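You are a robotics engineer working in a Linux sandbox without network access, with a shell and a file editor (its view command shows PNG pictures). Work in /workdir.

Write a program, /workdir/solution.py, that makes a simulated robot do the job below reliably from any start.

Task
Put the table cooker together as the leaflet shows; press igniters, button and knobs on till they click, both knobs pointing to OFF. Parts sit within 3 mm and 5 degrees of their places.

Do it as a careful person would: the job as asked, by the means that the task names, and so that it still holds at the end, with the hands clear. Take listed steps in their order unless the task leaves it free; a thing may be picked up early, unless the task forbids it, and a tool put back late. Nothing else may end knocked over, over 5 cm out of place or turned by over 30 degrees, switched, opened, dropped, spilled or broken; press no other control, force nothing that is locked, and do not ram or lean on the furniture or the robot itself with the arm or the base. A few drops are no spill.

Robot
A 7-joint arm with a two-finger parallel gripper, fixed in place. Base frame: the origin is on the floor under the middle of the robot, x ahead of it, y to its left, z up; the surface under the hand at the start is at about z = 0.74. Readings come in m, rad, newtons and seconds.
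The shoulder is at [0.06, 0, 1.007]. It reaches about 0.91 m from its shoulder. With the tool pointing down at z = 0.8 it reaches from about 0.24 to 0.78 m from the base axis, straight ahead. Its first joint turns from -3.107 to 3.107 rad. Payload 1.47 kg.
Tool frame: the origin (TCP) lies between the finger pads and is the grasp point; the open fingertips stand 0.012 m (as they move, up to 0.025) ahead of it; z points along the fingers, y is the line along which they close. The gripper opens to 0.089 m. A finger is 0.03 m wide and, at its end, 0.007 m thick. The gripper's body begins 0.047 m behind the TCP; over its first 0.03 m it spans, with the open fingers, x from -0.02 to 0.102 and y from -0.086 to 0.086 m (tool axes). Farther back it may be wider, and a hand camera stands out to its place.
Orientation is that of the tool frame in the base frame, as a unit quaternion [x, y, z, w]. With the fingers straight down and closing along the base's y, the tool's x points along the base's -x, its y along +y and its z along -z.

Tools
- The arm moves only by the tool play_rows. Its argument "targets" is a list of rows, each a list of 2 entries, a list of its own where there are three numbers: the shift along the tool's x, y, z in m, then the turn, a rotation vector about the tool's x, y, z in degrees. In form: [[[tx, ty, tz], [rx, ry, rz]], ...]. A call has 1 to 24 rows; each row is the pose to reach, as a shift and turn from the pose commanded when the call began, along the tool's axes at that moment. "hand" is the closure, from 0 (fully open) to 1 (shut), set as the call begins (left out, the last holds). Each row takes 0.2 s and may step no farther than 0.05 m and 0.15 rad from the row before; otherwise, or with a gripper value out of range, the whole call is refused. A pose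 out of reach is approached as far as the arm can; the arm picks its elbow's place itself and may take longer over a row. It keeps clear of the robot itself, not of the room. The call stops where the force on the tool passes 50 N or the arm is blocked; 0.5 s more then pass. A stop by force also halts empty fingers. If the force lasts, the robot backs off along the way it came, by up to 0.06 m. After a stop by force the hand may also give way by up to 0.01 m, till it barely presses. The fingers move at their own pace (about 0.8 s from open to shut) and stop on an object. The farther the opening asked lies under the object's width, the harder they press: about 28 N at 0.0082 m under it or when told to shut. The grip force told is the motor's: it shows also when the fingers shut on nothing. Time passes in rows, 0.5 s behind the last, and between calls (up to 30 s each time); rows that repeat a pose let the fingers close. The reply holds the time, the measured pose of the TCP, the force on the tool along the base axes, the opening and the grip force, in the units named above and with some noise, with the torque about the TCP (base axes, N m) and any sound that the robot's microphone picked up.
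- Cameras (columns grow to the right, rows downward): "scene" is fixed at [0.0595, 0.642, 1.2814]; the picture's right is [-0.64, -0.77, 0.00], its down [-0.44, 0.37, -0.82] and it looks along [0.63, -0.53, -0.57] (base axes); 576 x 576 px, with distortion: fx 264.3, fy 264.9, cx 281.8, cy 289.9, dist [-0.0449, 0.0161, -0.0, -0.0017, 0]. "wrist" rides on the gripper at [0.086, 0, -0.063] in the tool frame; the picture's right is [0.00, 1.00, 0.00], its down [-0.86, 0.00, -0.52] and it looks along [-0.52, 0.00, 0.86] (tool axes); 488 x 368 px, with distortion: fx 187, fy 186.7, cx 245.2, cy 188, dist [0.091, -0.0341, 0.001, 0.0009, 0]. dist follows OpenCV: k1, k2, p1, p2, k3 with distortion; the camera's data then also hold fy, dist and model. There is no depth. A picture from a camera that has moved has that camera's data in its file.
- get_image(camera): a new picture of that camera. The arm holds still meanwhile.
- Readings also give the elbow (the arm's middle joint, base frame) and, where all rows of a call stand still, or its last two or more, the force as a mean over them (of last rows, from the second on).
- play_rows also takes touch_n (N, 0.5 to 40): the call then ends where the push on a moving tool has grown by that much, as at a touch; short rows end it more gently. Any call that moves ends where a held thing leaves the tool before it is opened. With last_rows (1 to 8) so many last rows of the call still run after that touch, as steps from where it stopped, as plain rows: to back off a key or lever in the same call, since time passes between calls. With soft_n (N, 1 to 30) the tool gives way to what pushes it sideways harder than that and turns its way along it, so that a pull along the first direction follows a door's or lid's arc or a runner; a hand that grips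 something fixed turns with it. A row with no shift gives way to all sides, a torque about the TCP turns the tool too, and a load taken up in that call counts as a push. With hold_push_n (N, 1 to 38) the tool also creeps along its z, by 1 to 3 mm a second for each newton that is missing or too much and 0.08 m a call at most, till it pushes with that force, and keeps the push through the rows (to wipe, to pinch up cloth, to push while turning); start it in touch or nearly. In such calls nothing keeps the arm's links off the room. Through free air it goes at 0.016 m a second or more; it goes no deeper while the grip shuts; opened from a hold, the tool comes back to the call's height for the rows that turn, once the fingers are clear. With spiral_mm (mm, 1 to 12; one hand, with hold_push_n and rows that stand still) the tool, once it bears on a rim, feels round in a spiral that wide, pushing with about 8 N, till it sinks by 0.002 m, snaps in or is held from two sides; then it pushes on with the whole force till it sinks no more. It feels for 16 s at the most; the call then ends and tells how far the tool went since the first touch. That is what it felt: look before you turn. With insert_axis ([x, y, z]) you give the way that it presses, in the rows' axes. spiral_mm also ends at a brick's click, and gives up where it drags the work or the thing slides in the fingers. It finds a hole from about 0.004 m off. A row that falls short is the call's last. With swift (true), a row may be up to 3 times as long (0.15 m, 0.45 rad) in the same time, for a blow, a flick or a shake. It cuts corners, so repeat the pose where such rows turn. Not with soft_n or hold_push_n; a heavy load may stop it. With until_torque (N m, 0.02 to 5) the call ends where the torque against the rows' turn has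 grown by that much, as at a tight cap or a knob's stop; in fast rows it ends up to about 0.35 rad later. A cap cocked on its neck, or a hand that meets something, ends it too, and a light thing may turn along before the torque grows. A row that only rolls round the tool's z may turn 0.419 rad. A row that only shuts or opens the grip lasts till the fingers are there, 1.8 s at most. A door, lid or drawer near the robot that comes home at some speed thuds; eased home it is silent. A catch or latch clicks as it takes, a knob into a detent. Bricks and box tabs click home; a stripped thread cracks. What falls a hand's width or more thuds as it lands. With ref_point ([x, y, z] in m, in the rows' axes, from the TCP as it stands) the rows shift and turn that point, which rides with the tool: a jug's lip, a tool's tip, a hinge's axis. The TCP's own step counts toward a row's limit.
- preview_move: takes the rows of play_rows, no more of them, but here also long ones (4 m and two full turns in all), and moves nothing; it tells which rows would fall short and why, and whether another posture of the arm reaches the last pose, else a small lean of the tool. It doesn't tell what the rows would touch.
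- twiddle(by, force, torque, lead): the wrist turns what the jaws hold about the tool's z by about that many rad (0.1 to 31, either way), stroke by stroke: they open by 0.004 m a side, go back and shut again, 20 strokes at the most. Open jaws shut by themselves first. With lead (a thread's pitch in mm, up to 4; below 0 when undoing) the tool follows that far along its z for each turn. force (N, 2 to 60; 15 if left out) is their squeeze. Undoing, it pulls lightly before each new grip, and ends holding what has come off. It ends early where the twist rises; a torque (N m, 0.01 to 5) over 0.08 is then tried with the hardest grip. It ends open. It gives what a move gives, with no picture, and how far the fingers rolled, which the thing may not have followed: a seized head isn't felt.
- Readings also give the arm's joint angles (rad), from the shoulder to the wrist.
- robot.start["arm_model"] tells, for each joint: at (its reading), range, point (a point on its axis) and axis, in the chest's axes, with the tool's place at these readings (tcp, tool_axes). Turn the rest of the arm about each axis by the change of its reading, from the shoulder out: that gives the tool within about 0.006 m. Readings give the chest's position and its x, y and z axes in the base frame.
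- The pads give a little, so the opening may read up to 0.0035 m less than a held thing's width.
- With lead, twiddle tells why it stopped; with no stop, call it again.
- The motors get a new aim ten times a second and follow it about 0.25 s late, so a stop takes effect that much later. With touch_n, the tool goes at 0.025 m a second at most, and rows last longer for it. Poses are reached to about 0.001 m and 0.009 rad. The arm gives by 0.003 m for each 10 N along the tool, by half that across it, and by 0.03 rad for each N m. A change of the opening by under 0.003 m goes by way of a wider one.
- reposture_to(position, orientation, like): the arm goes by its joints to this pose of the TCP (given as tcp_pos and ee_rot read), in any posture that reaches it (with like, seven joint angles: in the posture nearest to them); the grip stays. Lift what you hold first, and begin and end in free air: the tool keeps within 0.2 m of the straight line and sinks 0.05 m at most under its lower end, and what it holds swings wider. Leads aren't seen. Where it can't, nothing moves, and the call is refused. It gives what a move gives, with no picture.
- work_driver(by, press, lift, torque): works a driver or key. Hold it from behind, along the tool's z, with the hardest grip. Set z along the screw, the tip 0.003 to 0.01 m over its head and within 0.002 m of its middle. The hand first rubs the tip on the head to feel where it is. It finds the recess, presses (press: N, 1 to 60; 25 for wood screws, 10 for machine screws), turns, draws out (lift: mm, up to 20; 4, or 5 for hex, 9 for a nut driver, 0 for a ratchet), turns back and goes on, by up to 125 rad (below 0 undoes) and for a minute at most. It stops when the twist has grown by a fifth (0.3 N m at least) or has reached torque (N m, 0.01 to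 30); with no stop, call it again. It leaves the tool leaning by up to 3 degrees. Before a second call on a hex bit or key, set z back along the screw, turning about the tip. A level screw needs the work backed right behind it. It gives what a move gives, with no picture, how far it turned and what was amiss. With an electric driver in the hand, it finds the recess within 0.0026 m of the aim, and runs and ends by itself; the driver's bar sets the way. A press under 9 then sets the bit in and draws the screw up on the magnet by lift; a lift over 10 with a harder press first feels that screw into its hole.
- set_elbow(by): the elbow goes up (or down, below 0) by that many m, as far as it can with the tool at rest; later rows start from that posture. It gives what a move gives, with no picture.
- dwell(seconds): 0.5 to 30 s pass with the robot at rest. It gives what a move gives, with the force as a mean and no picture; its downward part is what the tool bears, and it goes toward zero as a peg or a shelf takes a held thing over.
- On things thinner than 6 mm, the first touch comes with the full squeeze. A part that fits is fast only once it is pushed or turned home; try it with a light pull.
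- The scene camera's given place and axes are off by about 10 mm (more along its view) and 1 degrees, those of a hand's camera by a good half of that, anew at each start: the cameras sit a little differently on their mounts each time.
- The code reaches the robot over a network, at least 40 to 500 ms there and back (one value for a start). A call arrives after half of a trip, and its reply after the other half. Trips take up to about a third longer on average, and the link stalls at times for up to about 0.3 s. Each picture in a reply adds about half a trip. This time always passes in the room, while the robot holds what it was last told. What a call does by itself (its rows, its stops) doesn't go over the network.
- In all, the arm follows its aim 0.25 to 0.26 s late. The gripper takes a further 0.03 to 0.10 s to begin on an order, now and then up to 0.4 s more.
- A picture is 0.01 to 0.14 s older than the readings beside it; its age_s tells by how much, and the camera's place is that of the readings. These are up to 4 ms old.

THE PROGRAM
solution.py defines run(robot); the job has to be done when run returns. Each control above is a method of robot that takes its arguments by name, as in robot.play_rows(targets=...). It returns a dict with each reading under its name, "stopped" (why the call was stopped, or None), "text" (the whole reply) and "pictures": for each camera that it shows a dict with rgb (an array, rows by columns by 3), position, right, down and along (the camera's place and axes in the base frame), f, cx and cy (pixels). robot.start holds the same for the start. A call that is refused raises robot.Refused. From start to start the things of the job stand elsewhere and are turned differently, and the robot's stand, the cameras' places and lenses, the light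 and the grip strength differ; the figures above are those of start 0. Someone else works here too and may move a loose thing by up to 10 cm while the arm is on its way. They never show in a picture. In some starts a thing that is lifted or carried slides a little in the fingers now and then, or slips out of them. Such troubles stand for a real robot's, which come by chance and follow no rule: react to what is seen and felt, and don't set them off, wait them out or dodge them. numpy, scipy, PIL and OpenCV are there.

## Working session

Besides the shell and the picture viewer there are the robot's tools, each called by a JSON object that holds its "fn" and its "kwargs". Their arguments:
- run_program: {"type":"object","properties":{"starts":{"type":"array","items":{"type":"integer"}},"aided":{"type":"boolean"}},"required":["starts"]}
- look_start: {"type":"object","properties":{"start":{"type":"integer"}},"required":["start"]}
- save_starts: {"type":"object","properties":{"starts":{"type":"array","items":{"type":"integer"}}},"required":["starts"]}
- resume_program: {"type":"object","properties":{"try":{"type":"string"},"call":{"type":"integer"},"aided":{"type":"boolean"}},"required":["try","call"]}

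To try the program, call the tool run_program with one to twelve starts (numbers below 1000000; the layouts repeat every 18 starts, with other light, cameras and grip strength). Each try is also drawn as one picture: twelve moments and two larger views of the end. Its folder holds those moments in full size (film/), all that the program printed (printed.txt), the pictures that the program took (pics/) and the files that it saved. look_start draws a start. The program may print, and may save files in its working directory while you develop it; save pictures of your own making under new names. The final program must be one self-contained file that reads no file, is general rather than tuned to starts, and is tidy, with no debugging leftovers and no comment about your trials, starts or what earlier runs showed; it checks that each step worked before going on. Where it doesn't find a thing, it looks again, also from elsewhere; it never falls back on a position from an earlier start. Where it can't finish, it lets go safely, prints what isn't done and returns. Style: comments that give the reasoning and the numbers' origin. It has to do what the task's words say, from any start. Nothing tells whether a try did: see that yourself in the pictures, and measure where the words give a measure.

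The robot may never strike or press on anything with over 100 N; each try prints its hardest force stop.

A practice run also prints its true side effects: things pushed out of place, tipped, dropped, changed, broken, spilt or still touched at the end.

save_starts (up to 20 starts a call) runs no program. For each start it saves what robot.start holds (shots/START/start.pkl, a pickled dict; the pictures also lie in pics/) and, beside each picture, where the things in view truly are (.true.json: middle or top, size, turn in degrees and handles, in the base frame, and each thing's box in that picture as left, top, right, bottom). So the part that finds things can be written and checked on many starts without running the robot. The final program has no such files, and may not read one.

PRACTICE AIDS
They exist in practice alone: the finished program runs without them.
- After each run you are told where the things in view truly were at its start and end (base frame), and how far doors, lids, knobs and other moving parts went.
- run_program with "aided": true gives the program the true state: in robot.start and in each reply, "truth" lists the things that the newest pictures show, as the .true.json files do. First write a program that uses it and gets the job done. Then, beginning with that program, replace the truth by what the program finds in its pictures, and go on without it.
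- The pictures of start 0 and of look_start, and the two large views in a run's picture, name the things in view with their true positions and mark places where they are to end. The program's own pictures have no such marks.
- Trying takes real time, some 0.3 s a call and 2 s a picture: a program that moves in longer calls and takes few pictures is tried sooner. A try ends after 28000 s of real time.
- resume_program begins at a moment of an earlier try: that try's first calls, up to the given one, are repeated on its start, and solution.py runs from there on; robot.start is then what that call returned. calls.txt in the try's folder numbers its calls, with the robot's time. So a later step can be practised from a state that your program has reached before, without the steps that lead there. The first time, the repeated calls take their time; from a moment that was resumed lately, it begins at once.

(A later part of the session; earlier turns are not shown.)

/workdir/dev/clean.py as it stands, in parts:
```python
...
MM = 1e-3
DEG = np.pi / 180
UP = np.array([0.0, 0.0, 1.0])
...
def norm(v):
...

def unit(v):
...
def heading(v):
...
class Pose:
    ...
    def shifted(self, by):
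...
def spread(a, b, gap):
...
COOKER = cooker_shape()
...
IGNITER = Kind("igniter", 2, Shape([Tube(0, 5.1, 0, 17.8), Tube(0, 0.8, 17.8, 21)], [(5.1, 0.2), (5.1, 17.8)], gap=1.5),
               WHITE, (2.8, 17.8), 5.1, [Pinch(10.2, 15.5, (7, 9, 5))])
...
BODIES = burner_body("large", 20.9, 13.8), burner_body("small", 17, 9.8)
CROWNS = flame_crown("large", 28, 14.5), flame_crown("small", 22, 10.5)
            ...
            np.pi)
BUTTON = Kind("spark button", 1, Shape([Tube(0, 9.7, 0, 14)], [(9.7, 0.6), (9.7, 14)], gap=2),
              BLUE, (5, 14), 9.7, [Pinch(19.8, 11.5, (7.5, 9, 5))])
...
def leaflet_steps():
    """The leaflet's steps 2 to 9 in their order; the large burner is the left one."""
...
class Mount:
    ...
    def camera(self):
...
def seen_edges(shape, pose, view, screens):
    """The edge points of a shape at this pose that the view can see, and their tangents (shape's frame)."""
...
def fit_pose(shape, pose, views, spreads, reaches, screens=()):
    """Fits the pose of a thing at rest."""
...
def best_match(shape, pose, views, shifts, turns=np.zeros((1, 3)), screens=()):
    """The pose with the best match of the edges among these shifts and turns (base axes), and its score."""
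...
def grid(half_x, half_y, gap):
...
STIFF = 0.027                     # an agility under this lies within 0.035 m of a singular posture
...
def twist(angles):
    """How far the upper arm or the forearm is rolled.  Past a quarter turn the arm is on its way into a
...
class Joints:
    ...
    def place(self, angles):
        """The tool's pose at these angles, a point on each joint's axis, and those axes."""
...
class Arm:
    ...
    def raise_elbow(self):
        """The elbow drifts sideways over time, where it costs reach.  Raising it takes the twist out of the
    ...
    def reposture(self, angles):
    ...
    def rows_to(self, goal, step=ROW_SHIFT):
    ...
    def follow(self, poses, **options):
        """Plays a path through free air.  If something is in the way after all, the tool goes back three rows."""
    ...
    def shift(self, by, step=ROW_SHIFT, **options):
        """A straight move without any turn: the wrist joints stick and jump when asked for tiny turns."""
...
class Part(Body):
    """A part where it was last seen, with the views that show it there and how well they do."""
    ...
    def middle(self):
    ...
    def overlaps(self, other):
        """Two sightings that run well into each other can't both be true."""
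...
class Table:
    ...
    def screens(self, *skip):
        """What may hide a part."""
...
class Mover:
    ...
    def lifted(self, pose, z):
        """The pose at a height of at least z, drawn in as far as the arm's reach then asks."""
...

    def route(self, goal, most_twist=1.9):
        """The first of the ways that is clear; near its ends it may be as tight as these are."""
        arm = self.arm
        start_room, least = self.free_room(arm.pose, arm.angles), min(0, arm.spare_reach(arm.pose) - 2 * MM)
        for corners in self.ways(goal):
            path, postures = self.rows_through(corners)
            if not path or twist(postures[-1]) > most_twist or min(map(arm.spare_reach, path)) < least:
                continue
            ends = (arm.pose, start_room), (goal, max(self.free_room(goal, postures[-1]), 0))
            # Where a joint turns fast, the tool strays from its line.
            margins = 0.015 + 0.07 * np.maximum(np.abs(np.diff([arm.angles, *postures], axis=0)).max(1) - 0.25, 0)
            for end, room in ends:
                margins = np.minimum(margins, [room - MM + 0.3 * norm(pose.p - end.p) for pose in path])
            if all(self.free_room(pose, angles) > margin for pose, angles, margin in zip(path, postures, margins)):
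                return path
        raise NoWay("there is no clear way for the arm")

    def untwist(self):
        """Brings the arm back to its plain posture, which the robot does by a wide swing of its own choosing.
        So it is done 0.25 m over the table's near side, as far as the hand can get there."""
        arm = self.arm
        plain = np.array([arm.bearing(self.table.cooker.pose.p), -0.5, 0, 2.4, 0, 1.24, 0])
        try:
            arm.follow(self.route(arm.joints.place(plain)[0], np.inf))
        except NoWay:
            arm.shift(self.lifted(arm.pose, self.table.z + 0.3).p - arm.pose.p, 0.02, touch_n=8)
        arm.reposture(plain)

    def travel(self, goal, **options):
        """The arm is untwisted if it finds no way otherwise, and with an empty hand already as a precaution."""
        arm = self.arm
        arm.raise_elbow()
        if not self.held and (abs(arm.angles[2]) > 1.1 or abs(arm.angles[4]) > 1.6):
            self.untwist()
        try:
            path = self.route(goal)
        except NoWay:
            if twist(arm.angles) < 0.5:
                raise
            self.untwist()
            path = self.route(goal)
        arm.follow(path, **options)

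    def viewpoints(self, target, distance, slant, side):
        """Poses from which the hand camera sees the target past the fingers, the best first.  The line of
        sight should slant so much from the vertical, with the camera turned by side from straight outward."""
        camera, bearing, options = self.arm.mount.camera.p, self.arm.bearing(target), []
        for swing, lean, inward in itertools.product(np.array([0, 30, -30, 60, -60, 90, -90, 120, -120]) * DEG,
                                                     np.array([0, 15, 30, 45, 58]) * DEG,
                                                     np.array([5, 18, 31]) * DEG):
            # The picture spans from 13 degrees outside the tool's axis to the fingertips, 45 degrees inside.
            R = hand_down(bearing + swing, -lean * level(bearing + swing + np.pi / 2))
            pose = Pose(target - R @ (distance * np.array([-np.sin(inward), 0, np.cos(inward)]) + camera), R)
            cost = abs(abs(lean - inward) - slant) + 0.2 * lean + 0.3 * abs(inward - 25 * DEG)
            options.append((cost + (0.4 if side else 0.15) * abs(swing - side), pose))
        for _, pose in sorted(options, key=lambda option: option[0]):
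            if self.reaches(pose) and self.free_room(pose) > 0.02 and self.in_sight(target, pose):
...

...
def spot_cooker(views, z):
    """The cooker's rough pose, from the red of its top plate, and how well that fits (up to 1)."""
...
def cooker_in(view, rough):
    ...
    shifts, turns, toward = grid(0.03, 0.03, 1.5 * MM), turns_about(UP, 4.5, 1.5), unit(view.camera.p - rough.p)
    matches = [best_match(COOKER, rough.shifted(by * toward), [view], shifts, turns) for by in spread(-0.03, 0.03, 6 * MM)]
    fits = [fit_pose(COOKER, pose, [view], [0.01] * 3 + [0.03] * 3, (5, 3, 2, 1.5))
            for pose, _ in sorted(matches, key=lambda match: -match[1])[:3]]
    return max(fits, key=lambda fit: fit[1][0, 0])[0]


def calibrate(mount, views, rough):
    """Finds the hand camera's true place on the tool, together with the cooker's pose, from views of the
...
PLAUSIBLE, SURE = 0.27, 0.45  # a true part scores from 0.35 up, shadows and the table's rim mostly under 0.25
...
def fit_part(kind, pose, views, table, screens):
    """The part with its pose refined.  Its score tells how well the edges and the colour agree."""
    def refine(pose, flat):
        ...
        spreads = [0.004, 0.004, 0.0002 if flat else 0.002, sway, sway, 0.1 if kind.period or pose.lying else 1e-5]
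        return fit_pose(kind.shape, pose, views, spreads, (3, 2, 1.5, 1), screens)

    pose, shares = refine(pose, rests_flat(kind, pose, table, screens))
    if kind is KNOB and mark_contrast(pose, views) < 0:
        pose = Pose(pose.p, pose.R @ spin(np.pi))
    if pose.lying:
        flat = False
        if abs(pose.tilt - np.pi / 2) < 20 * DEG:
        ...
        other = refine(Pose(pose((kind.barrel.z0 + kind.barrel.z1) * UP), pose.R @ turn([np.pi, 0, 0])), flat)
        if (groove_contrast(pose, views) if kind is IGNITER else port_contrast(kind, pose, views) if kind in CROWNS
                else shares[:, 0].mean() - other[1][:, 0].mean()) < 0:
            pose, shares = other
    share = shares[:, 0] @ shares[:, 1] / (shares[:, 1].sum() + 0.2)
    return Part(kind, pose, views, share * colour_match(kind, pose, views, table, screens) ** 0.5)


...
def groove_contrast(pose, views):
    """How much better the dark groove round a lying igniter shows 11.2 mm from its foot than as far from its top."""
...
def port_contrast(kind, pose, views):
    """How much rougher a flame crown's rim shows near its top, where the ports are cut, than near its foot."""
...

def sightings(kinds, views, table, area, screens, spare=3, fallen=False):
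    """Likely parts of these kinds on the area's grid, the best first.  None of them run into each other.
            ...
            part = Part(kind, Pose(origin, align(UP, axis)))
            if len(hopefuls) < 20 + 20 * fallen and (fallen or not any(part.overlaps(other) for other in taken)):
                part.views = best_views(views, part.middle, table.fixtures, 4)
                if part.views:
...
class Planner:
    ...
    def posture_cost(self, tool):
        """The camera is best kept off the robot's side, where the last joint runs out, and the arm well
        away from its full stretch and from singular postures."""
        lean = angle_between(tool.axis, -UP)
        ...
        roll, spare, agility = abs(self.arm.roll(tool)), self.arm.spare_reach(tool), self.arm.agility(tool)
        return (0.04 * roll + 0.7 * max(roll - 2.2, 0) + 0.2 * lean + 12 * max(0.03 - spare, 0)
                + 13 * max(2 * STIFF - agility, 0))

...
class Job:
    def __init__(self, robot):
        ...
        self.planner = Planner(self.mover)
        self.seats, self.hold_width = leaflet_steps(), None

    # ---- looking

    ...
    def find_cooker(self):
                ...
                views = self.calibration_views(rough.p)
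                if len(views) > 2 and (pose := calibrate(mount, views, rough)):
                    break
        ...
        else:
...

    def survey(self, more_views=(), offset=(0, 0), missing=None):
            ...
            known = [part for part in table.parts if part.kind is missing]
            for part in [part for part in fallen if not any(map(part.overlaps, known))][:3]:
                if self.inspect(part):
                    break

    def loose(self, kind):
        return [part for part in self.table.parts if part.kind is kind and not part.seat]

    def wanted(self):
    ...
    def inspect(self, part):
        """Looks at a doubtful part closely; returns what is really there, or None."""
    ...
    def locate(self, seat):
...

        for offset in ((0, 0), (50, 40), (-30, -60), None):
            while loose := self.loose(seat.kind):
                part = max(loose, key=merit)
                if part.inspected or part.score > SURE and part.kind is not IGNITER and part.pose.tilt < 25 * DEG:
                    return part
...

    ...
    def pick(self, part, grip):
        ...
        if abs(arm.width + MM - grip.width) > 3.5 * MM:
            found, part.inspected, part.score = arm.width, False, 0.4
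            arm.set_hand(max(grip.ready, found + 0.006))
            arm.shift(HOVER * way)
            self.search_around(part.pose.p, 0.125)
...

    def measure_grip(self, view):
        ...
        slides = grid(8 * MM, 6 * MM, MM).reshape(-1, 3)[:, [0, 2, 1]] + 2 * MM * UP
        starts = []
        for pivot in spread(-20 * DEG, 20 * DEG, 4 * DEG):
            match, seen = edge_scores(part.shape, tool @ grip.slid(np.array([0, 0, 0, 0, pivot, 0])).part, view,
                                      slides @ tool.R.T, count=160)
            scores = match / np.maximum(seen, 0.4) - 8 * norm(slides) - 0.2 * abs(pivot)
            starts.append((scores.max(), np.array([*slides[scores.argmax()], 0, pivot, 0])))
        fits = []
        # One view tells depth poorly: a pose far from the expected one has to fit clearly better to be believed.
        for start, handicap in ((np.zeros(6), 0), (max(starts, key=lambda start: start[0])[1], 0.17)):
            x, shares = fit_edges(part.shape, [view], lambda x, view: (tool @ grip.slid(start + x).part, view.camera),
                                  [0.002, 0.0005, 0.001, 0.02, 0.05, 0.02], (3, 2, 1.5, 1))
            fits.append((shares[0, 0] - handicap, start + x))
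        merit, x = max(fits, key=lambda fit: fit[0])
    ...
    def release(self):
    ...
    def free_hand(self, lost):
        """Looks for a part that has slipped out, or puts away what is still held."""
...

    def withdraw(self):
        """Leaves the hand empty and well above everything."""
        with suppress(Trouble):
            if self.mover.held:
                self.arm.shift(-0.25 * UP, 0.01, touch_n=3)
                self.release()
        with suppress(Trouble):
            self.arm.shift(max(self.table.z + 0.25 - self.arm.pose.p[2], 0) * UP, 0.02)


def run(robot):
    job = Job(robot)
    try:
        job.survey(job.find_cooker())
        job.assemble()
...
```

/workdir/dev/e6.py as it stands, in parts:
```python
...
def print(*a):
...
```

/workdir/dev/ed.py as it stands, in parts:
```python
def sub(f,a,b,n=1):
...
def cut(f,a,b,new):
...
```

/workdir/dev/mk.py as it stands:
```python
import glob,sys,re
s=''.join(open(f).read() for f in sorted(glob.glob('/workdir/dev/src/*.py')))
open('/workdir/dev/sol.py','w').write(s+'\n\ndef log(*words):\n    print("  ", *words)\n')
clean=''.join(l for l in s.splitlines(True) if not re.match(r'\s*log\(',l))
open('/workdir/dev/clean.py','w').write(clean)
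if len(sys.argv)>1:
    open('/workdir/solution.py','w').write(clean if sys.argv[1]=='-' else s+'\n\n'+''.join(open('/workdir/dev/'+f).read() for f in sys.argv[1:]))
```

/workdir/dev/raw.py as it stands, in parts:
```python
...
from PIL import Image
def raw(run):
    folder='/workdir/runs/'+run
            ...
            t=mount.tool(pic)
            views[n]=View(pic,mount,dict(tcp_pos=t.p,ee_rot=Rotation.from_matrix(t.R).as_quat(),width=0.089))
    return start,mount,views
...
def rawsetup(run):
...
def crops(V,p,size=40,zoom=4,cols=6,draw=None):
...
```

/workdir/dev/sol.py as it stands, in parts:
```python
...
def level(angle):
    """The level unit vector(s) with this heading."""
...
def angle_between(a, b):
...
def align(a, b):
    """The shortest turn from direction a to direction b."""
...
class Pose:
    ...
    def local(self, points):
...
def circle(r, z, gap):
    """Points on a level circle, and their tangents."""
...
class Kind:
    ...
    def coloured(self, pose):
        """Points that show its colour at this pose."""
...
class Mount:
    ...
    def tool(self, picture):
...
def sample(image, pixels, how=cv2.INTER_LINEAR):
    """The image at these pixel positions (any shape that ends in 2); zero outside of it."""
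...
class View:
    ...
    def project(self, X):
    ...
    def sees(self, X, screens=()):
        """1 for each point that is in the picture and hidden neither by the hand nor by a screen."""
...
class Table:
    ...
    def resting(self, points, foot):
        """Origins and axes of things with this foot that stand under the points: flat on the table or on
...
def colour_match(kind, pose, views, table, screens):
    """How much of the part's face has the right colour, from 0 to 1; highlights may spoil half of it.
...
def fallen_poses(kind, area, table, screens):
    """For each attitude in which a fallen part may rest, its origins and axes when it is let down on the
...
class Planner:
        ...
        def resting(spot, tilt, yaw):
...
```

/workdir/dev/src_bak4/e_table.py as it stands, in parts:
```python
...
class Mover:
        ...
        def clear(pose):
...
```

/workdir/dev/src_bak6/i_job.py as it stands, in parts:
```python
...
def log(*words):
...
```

```bash
cd /workdir/dev; export OMP_NUM_THREADS=1 OPENBLAS_NUM_THREADS=1; cat > /tmp/p1.py <<'E'
from ed import *
sub('f_cooker.py','''    matches = [best_match(COOKER, rough.shifted(by * toward), [view], shifts, turns) for by in spread(-0.03, 0.03, 6 * MM)]
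''','''    matches = [best_match(COOKER, rough.shifted(by * toward), [view], shifts, turns)
               for by in spread(-0.03, 0.03, 6 * MM)]
''')
sub('i_job.py','(pose := calibrate(mount, views, rough)):','(pose := calibrate(mount, views, spot_cooker(views, rough.p[2])[0])):')
# which end is the top
sub('g_parts.py','''        if (groove_contrast(pose, views) if kind is IGNITER else port_contrast(kind, pose, views) if kind in CROWNS
                else shares[:, 0].mean() - other[1][:, 0].mean()) < 0:
            pose, shares = other
''','''        if (groove_contrast(pose, views) if kind is IGNITER else port_contrast(kind, pose, views) if kind in CROWNS
                else evidence(pose, shares) + 4 - evidence(*other)) < 0:
            pose, shares = other
''')
sub('g_parts.py','''        return fit_pose(kind.shape, pose, views, spreads, (3, 2, 1.5, 1), screens)

''','''        return fit_pose(kind.shape, pose, views, spreads, (3, 2, 1.5, 1), screens)

    def evidence(pose, shares):
        """How many more edge points fit than by chance, in the mean view."""
        return np.mean([len(seen_edges(kind.shape, pose, view, screens)[0]) for view in views] * (shares[:, 0] - 0.3))

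''')
sub('b_models.py','[(9.7, 0.6), (9.7, 14)], gap=2)','[(3.2, 0), (9.7, 0.6), (9.7, 14)], gap=2)')
sub('g_parts.py','''def sightings(kinds''','''def perched(part, screens):
    """Whether it would lie on top of a small loose part, from where it would have slid off."""
    return any(isinstance(other, Part) and other.kind.small and not other.seat and other.score > SURE
               and norm((part.middle - other.middle)[:2]) < other.shape.radius for other in screens)


def sightings(kinds''')
sub('g_parts.py','''            if len(hopefuls) < 20 + 20 * fallen and (fallen or not any(part.overlaps(other) for other in taken)):
''','''            if len(hopefuls) == (40 if fallen else 20):
                break
            if not (perched(part, screens) if fallen else any(map(part.overlaps, taken))):
''')
# depth in the fingers
sub('i_job.py','''        starts = []
        for pivot in''','''        sight, starts = unit(grip.part(grip.spot) - self.arm.mount.camera.p), []

        def doubt(slide):  # one view tells depth poorly, and the pads hide a sliver of a thin part's flanks
            return (slide @ sight / 0.015) ** 2

        for pivot in''')
sub('i_job.py','- 8 * norm(slides) - 0.2 * abs(pivot)','- doubt(slides) - 8 * norm(slides) - 0.2 * abs(pivot)')
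sub('i_job.py','''        # One view tells depth poorly: a pose far from the expected one has to fit clearly better to be believed.
''','''        # A pose far from the expected one has to fit clearly better to be believed.
''')
sub('i_job.py','fits.append((shares[0, 0] - handicap, start + x))','fits.append((shares[0, 0] - handicap - doubt((start + x)[:3]), start + x))')
# phantoms
sub('i_job.py','''        self.seats, self.hold_width = leaflet_steps(), None
''','''        self.seats, self.hold_width = leaflet_steps(), None
        self.misses = []  # the sightings on which the fingers closed in vain
''')
sub('i_job.py','''            for part in [part for part in fallen if not any(map(part.overlaps, known))][:3]:
                if self.inspect(part):
                    break

    def loose(self, kind):
        return [part for part in self.table.parts if part.kind is kind and not part.seat]
''','''            for part in [part for part in fallen if self.credible(part) and not any(map(part.overlaps, known))][:3]:
                if self.inspect(part) in self.loose(missing):
                    break

    def credible(self, part):
        """What the fingers have twice failed to find is something else that looks like it."""
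        return sum(miss.kind is part.kind and norm(miss.middle - part.middle) < 0.012 for miss in self.misses) < 2

    def loose(self, kind):
        return [part for part in self.table.parts if part.kind is kind and not part.seat and self.credible(part)]
''')
sub('i_job.py','''        for offset in ((0, 0), (50, 40), (-30, -60), None):
            while''','''        for offset in ((0, 0), (50, 40), (-30, -60), None):
            if not offset:
                self.misses.clear()
            while''')
sub('i_job.py','''            found, part.inspected, part.score = arm.width, False, 0.4
''','''            found, part.inspected, part.score = arm.width, False, 0.4
            self.misses.append(Part(part.kind, part.pose))
''')
# untwisting
cut('e_table.py','    def untwist(self):','    def viewpoints','''    def untwist(self):
        """Brings the arm back to a plain posture, which the robot does by a wide swing of its own choosing.
        So it is done 0.25 m or more over the table's near side, as far as the hand can get there.  Returns
        whether the robot found such a swing."""
        arm, bearing = self.arm, self.arm.bearing(self.table.cooker.pose.p)
        for shoulder, elbow in ((-0.5, 2.4), (-0.5, 2.0), (-0.2, 1.7)):
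            plain = np.array([bearing, shoulder, 0, elbow, 0, np.pi - shoulder - elbow, 0])
            try:
                arm.follow(self.route(arm.joints.place(plain)[0], np.inf))
            except NoWay:
                arm.shift(self.lifted(arm.pose, self.table.z + 0.3).p - arm.pose.p, 0.02, touch_n=8)
            log("untwist", np.round(arm.angles, 1))
            with suppress(NoWay):
                arm.reposture(plain)
                log("untwisted", np.round(arm.angles, 1))
                return True
        return False

    def travel(self, goal, **options):
        """The arm is untwisted if it finds no way otherwise, and with an empty hand already as a precaution.
        A way may twist it by 1.9 rad, or a little more than it is, unless there is no help for that."""
        arm = self.arm
        arm.raise_elbow()
        if not self.held and (abs(arm.angles[2]) > 1.1 or abs(arm.angles[4]) > 1.6):
            self.untwist()
        try:
            path = self.route(goal, max(1.9, twist(arm.angles) + 0.3))
        except NoWay:
            if twist(arm.angles) < 0.5:
                raise
            path = self.route(goal, 1.9 if self.untwist() else np.inf)
        arm.follow(path, **options)

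''')
sub('e_table.py','def route(self, goal, most_twist=1.9):','def route(self, goal, most_twist):')
sub('h_grips.py','''        away from its full stretch and from singular postures."""''','''        away from its full stretch and from singular postures, which a strong lean leads through."""''')
sub('h_grips.py','''        return (0.04 * roll + 0.7 * max(roll - 2.2, 0) + 0.2 * lean + 12 * max(0.03 - spare, 0)
                + 13 * max(2 * STIFF - agility, 0))''','''        return (0.04 * roll + 0.7 * max(roll - 2.2, 0) + 0.2 * lean + 1.5 * max(lean - 50 * DEG, 0)
                + 12 * max(0.03 - spare, 0) + 13 * max(2 * STIFF - agility, 0))''')
cut('i_job.py','    def withdraw(self):','        with suppress(Trouble):\n            self.arm.shift(max(','''    def withdraw(self):
        """Leaves the hand empty and well above everything.  If no free place can be reached for a held
        part, it is let down on the cooker's middle."""
        arm, mover = self.arm, self.mover
        with suppress(Trouble):
            self.free_hand(False)
        with suppress(Trouble):
            if mover.held:
                over = Pose(self.table.cooker.pose(0.12 * UP), arm.pose.R)
                arm.follow(arm.rows_to(mover.lifted(arm.pose, over.p[2])))
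                arm.follow(arm.rows_to(over))
                arm.shift(-0.12 * UP, 5 * MM, touch_n=3)
                self.release()
''')
sub('i_job.py','''            self.arm.shift(max(self.table.z + 0.25 - self.arm.pose.p[2], 0) * UP, 0.02)''','''            arm.shift(max(self.table.z + 0.25 - arm.pose.p[2], 0) * UP, 0.02)''')
E
PYTHONPATH=. python3 /tmp/p1.py && python3 mk.py && awk 'length>120' clean.py
cat > /tmp/a2.py <<'E'
from raw import *
start,mount,W,table=rawsetup('021_start102')
W=[None]+W
kind=BODIES[0]
for rng,point in (((53,56),[0.52,-0.16,0.77]),((45,48),[0.72,0.44,0.76]),((48,51),[0.72,0.44,0.76])):
    area=np.array(point)+grid(0.05,0.05,1.5*MM)
    f=sightings([kind],W[slice(*rng)],table,area,table.screens(),8,fallen=True)
    for p in f: print(np.round(p.middle,4),round(p.pose.tilt/DEG),round(heading(p.pose.axis)/DEG),round(p.score,2),len(p.views))
    if rng[0]==53: part=f[0]
for i in range(56,65):
    view=W[i]; screens=table.screens()
    seen = fit_part(part.kind, part.pose, [view] + part.views[:2], table, screens)
    print(i,np.round(seen.middle,4),round(seen.pose.tilt/DEG),round(heading(seen.pose.axis)/DEG),round(seen.score,2))
    part=seen
E
PYTHONPATH=.:$PYTHONPATH timeout 560 python3 /tmp/a2.py
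```

```text
[ 0.543  -0.1997  0.7686] 90 -75 0.47 3
[0.7286 0.4455 0.7604] 90 -71 0.59 3
[0.7286 0.4453 0.7606] 90 -71 0.6 3
56 [ 0.5429 -0.1993  0.7689] 90 -75 0.47
57 [ 0.5428 -0.1992  0.769 ] 90 -75 0.53
58 [ 0.5426 -0.1985  0.7685] 90 -75 0.6
59 [ 0.5426 -0.1988  0.7685] 90 -75 0.62
60 [ 0.5427 -0.1985  0.7686] 90 -75 0.61
61 [ 0.5427 -0.1987  0.7685] 90 -75 0.62
62 [ 0.5426 -0.1983  0.7685] 90 -75 0.65
63 [ 0.5426 -0.1985  0.7685] 90 -75 0.63
64 [ 0.5425 -0.1985  0.7685] 90 -75 0.64
```

```bash
cd /workdir/dev; export OMP_NUM_THREADS=1 OPENBLAS_NUM_THREADS=1; cat > /tmp/a4.py <<'E'
from raw import *
start,mount,W,table=rawsetup('021_start119')
crops(list(enumerate(W))[31:75],[0.418,0.413,0.750],size=30,zoom=4)
for i in range(29,60): print(i,np.round(W[i].tool.p,3),round(angle_between(W[i].tool.axis,-UP)/DEG))
print(table.cooker.pose.local(np.array([0.418,0.413,0.750]))/MM, [np.round(b.pose.local(np.array([0.418,0.413,0.750]))/MM) for b in table.boards])
E
PYTHONPATH=.:$PYTHONPATH timeout 560 python3 /tmp/a4.py; cat ../runs/021_start119/printed.txt
```

```text
29 [ 0.565 -0.116  0.829] 64
30 [0.418 0.413 0.862] 26
31 [0.416 0.426 0.86 ] 34
32 [0.428 0.386 0.876] 1
33 [0.357 0.319 0.874] 15
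34 [0.408 0.392 0.877] 0
35 [0.656 0.516 0.894] 30
36 [0.505 0.52  0.916] 16
37 [0.346 0.561 0.918] 15
38 [0.311 0.374 0.917] 15
39 [0.3   0.192 0.915] 15
40 [0.272 0.031 0.936] 0
41 [ 0.318 -0.127  0.916] 15
42 [ 0.483 -0.087  0.917] 15
43 [ 0.676 -0.111  0.916] 15
44 [ 0.593 -0.054  0.825] 0
45 [ 0.501 -0.04   0.821] 15
46 [ 0.587 -0.036  0.825] 0
47 [ 0.609 -0.015  0.853] 23
48 [ 0.621 -0.017  0.899] 1
49 [ 0.486 -0.037  0.908] 15
50 [ 0.609 -0.076  0.899] 0
51 [ 0.673 -0.108  0.916] 15
52 [ 0.484 -0.087  0.914] 15
53 [ 0.318 -0.125  0.917] 15
54 [0.274 0.026 0.935] 0
55 [0.297 0.194 0.917] 15
56 [0.311 0.375 0.915] 15
57 [0.347 0.562 0.917] 15
58 [0.504 0.518 0.915] 15
59 [0.657 0.516 0.9  ] 30
[-80.35588633 178.78337588 -49.73098885] [array([ -80., -137.,   10.]), array([-80., 507.,  10.])]
No loose igniter is known; looking over the table again.
right igniter: the fingers closed to 0 mm instead of 10 mm
No loose igniter is known; looking over the table again.
right igniter: the fingers closed to 0 mm instead of 10 mm
No loose igniter is known; looking over the table again.
right igniter: the fingers closed to 0 mm instead of 10 mm
No loose igniter is known; looking over the table again.
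right igniter: the fingers closed to 0 mm instead of 10 mm
No loose igniter is known; looking over the table again.
right igniter: the fingers closed to 0 mm instead of 10 mm
No loose igniter is known; looking over the table again.
right igniter: the fingers closed to 0 mm instead of 10 mm
No loose igniter is known; looking over the table again.
right igniter: the fingers closed to 0 mm instead of 10 mm
No loose igniter is known; looking over the table again.
right igniter: the fingers closed to 0 mm instead of 10 mm
Stopping: 10 attempts at the right igniter have failed
Not done: right igniter, left drip ring, right drip ring, large burner body, small burner body, large flame crown, small flame crown, large flame cap, small flame cap, left pan support, right pan support, left gas knob, right gas knob, spark button.
```

View /workdir/view/a.png

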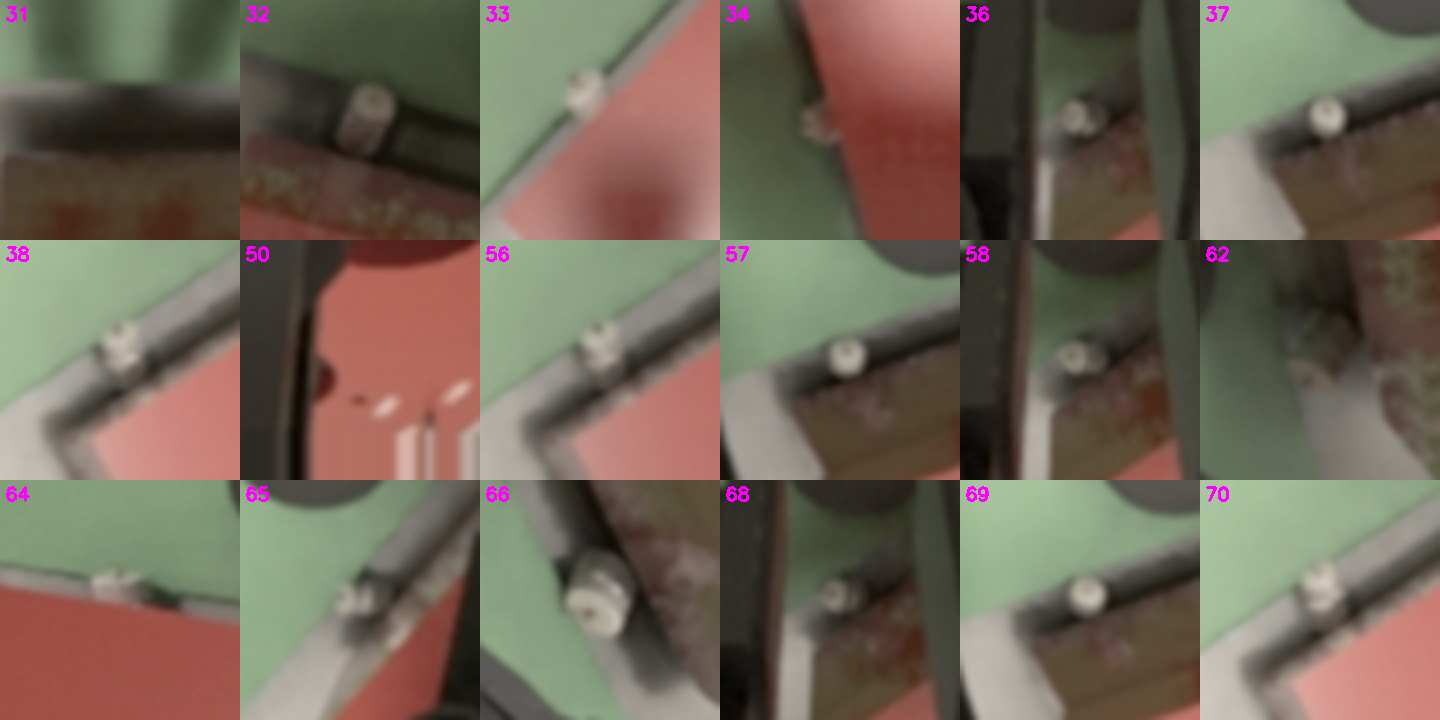

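```bash
cd /workdir/dev; export OMP_NUM_THREADS=1 OPENBLAS_NUM_THREADS=1; cat > /tmp/a4.py <<'E'
from raw import *
start,mount,W,table=rawsetup('021_start119')
kind=IGNITER; pose=Pose([0.418,0.413,table.z]); screens=table.screens()
print(table.grey, table.resting(pose.p[None],kind.foot))
for idx in ((32,33,34),(36,37,38),(37,38),(64,65,66),(66,)):
    V=[W[i] for i in idx]
    p=fit_part(kind,pose,V,table,screens)
    print(idx,np.round(p.pose.p,4),round(p.score,2),'col',round(colour_match(kind,p.pose,V,table,screens),2), np.round(fit_pose(kind.shape,p.pose,V,[1e-5]*6,(1,),screens)[1].T,2).tolist())
    for v in V:
        pts=kind.coloured(p.pose); print('    ',np.round(np.median(sample(v.shades,v.project(pts)),0)-table.grey,2), v.sees(pts,screens).mean())
    for fallen in (False,True):
        area=pose.p+grid(0.05,0.05,2.5*MM)+0.015*UP
        f=sightings([kind],V,table,area,screens,8,fallen=fallen)
        print('   ',fallen,[(np.round(p.middle,3).tolist(),round(p.pose.tilt/DEG),round(float(p.score),2)) for p in f])
for i in range(60,72): print(i,np.round(W[i].tool.p,3),round(angle_between(W[i].tool.axis,-UP)/DEG))
E
PYTHONPATH=.:$PYTHONPATH timeout 560 python3 /tmp/a4.py
```

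```text
[5.178939   0.04419788 0.06242883] (array([[0.418     , 0.413     , 0.73973099]]), array([[0., 0., 1.]]))
(32, 33, 34) [0.4196 0.4121 0.7396] 0.0 col 0.0 [[0.23, 0.0, 0.31], [1.0, 0.33, 0.42]]
     [-1.44  0.15  0.09] 1.0
     [-0.57  0.39  0.02] 0.5833333
     [-1.47  0.75  0.13] 0.41666666
    False []
    True []
(36, 37, 38) [0.4169 0.415  0.7417] 0.17 col 0.71 [[0.12, 0.0, 0.4], [1.0, 0.41, 1.0]]
     [-1.32  0.04  0.05] 1.0
     [-0.8   0.04  0.03] 0.0
     [-0.14  0.02  0.02] 1.0
    False []
    True [([0.404, 0.417, 0.759], 18, 0.37)]
(37, 38) [0.4187 0.4152 0.7396] 0.18 col 0.87 [[0.0, 0.31], [0.41, 1.0]]
     [-0.37  0.02  0.03] 0.0
     [-0.1   0.02  0.02] 1.0
    False []
    True [([0.403, 0.417, 0.757], 58, 0.46)]
(64, 65, 66) [0.4192 0.4138 0.7399] 0.14 col 0.29 [[0.21, 0.34, 0.0], [0.54, 0.95, 0.0]]
     [-0.41  0.07  0.03] 0.75
     [-0.37  0.02  0.02] 0.5
     [-0.29  0.01  0.03] 0.0
    False []
    True []
(66,) [0.418  0.413  0.7397] 0.0 col 0.0 [[0.0], [0.0]]
     [-0.74  0.02  0.03] 0.0
    False []
    True []
60 [0.67  0.411 0.806] 30
61 [0.634 0.463 0.818] 15
62 [0.56  0.514 0.824] 15
63 [0.65  0.49  0.865] 22
64 [0.674 0.357 0.861] 45
65 [0.565 0.408 0.908] 15
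66 [0.528 0.523 0.862] 45
67 [0.658 0.518 0.895] 30
68 [0.503 0.519 0.916] 15
69 [0.345 0.561 0.918] 15
70 [0.313 0.375 0.913] 15
71 [0.296 0.194 0.917] 15
```

```bash
cd /workdir/dev; export OMP_NUM_THREADS=1 OPENBLAS_NUM_THREADS=1; sed -i 's/width=0.089/width=WIDTH[0]/; s/^def raw(run):/WIDTH=[0.089]\ndef raw(run):/' raw.py; sed -i 's/^start,mount,W,table=/WIDTH[0]=0.0165\nstart,mount,W,table=/; /^for i in range(60/d' /tmp/a4.py; cat >> /tmp/a4.py <<'E'
V=[W[i] for i in (32,36,37,38,65,66)]
I=[]
for v in V:
    p=Pose([0.4185,0.4135,table.z]); u=v.project(p(0.01*UP)); size=24; z=5
    im=(255*(v.rgb[...,::-1]/255.)**0.75).astype('u1')
    im=cv2.resize(cv2.getRectSubPix(im,(2*size,2*size),tuple(u.tolist())),None,fx=z,fy=z,interpolation=cv2.INTER_CUBIC)
    for q in v.project(p(seen_edges(kind.shape,p,v,screens)[0])): cv2.circle(im,tuple(np.round((q-u+size)*z).astype(int).tolist()),1,(0,0,255),-1)
    I.append(im)
cv2.imwrite('/workdir/view/a.png',np.hstack(I))
E
PYTHONPATH=.:$PYTHONPATH timeout 560 python3 /tmp/a4.py
```

```text
[5.178939   0.04419788 0.06242883] (array([[0.418     , 0.413     , 0.73973099]]), array([[0., 0., 1.]]))
(32, 33, 34) [0.4196 0.4121 0.7396] 0.0 col 0.0 [[0.23, 0.0, 0.31], [1.0, 0.33, 0.42]]
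     [-1.44  0.15  0.09] 1.0
     [-0.57  0.39  0.02] 0.5833333
     [-1.47  0.75  0.13] 0.41666666
    False []
    True []
(36, 37, 38) [0.4193 0.4154 0.7393] 0.18 col 0.8 [[0.08, 0.23, 0.31], [1.0, 1.0, 1.0]]
     [-0.7   0.04  0.05] 1.0
     [-0.29  0.01  0.03] 1.0
     [-0.1   0.02  0.02] 1.0
    False []
    True []
(37, 38) [0.4192 0.4154 0.7393] 0.21 col 0.81 [[0.23, 0.29], [1.0, 1.0]]
     [-0.3   0.01  0.03] 1.0
     [-0.09  0.02  0.02] 1.0
    False []
    True []
(64, 65, 66) [0.419  0.4135 0.7399] 0.15 col 0.5 [[0.19, 0.32, 0.15], [0.53, 1.0, 0.91]]
     [-0.45  0.07  0.03] 0.75
     [-0.4   0.02  0.02] 1.0
     [-0.35  0.01  0.03] 0.5
    False []
    True []
(66,) [0.4173 0.4114 0.7401] 0.06 col 0.09 [[0.24], [0.86]]
     [-1.58  0.04  0.06] 0.41666666
    False []
    True [([0.423, 0.421, 0.759], 28, 0.34)]
```

View /workdir/view/a.png

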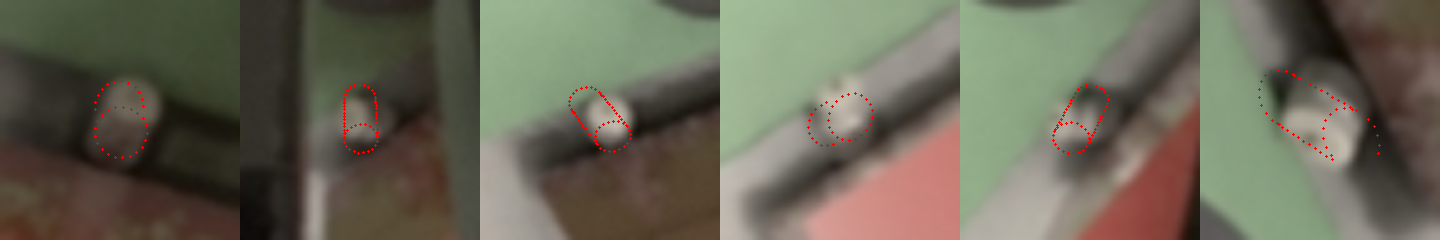

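```bash
cd /workdir/dev; export OMP_NUM_THREADS=1 OPENBLAS_NUM_THREADS=1; cat > /tmp/a4.py <<'E'
from raw import *
WIDTH[0]=0.0165
start,mount,W,table=rawsetup('021_start119')
kind=IGNITER; screens=table.screens()
V=[W[i] for i in (32,36,37,38,65,66)]
best=[]
for tilt in (20,30,40,50,60):
  for h in range(45,140,15):
    R=align(UP,unit(np.sin(tilt*DEG)*level(h*DEG)+np.cos(tilt*DEG)*UP)); pose=Pose(np.array([0.418,0.413,0.750])-0.0105*R[:,2],R)
    sh=(grid(3*MM,3*MM,MM).reshape(-1,1,3)+np.outer([-2,-1,0,1,2],UP)*MM).reshape(-1,3)
    p,s=best_match(kind.shape,pose,V,sh,screens=screens); best.append((s,tilt,h,p))
s,tilt,h,pose=max(best,key=lambda b:b[0]); print(s,tilt,h,np.round(pose(0.0105*UP),4))
for idx in ((32,33,34),(36,37,38),(37,38),(64,65,66)):
    V=[W[i] for i in idx]
    p=fit_part(kind,pose,V,table,screens)
    print(idx,np.round(p.middle,4),round(p.pose.tilt/DEG),round(p.score,2),'col',round(colour_match(kind,p.pose,V,table,screens),2), np.round(fit_pose(kind.shape,p.pose,V,[1e-5]*6,(1,),screens)[1].T,2).tolist())
area=pose.p+grid(0.02,0.02,1.5*MM)+0.015*UP
for origins,axes in fallen_poses(kind,area,table,screens):
    a=angle_between(axes[0],pose.axis)/DEG
    if a<14:
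        d=norm(origins-pose.p); i=np.nanargmin(d); print(round(a),np.round((origins[i]-pose.p)/MM,1))
E
PYTHONPATH=.:$PYTHONPATH timeout 560 python3 /tmp/a4.py
```

```text
0.5006084714621115 50 90 [0.42  0.414 0.752]
(32, 33, 34) [0.4192 0.4137 0.7504] 50 0.18 col 0.11 [[0.71, 0.5, 0.5], [0.88, 0.54, 0.54]]
(36, 37, 38) [0.4199 0.4135 0.7512] 50 0.41 col 0.8 [[0.62, 0.57, 0.31], [0.86, 0.79, 0.88]]
(37, 38) [0.4193 0.414  0.7524] 50 0.38 col 0.88 [[0.59, 0.34], [0.82, 0.89]]
(64, 65, 66) [0.4193 0.4122 0.7502] 50 0.36 col 0.68 [[0.38, 0.37, 0.66], [0.5, 0.82, 0.74]]
8 [-0.7  2.6 -2.1]
8 [-0.7  2.2 -0.3]
```

```bash
cd /workdir/dev; python3 mk.py rec.py e6.py; du -sh ../runs; df -h /workdir | tail -1
```

```text
4.8G	../runs
/dev/vda        252G  6.2G   75G   8% /
```

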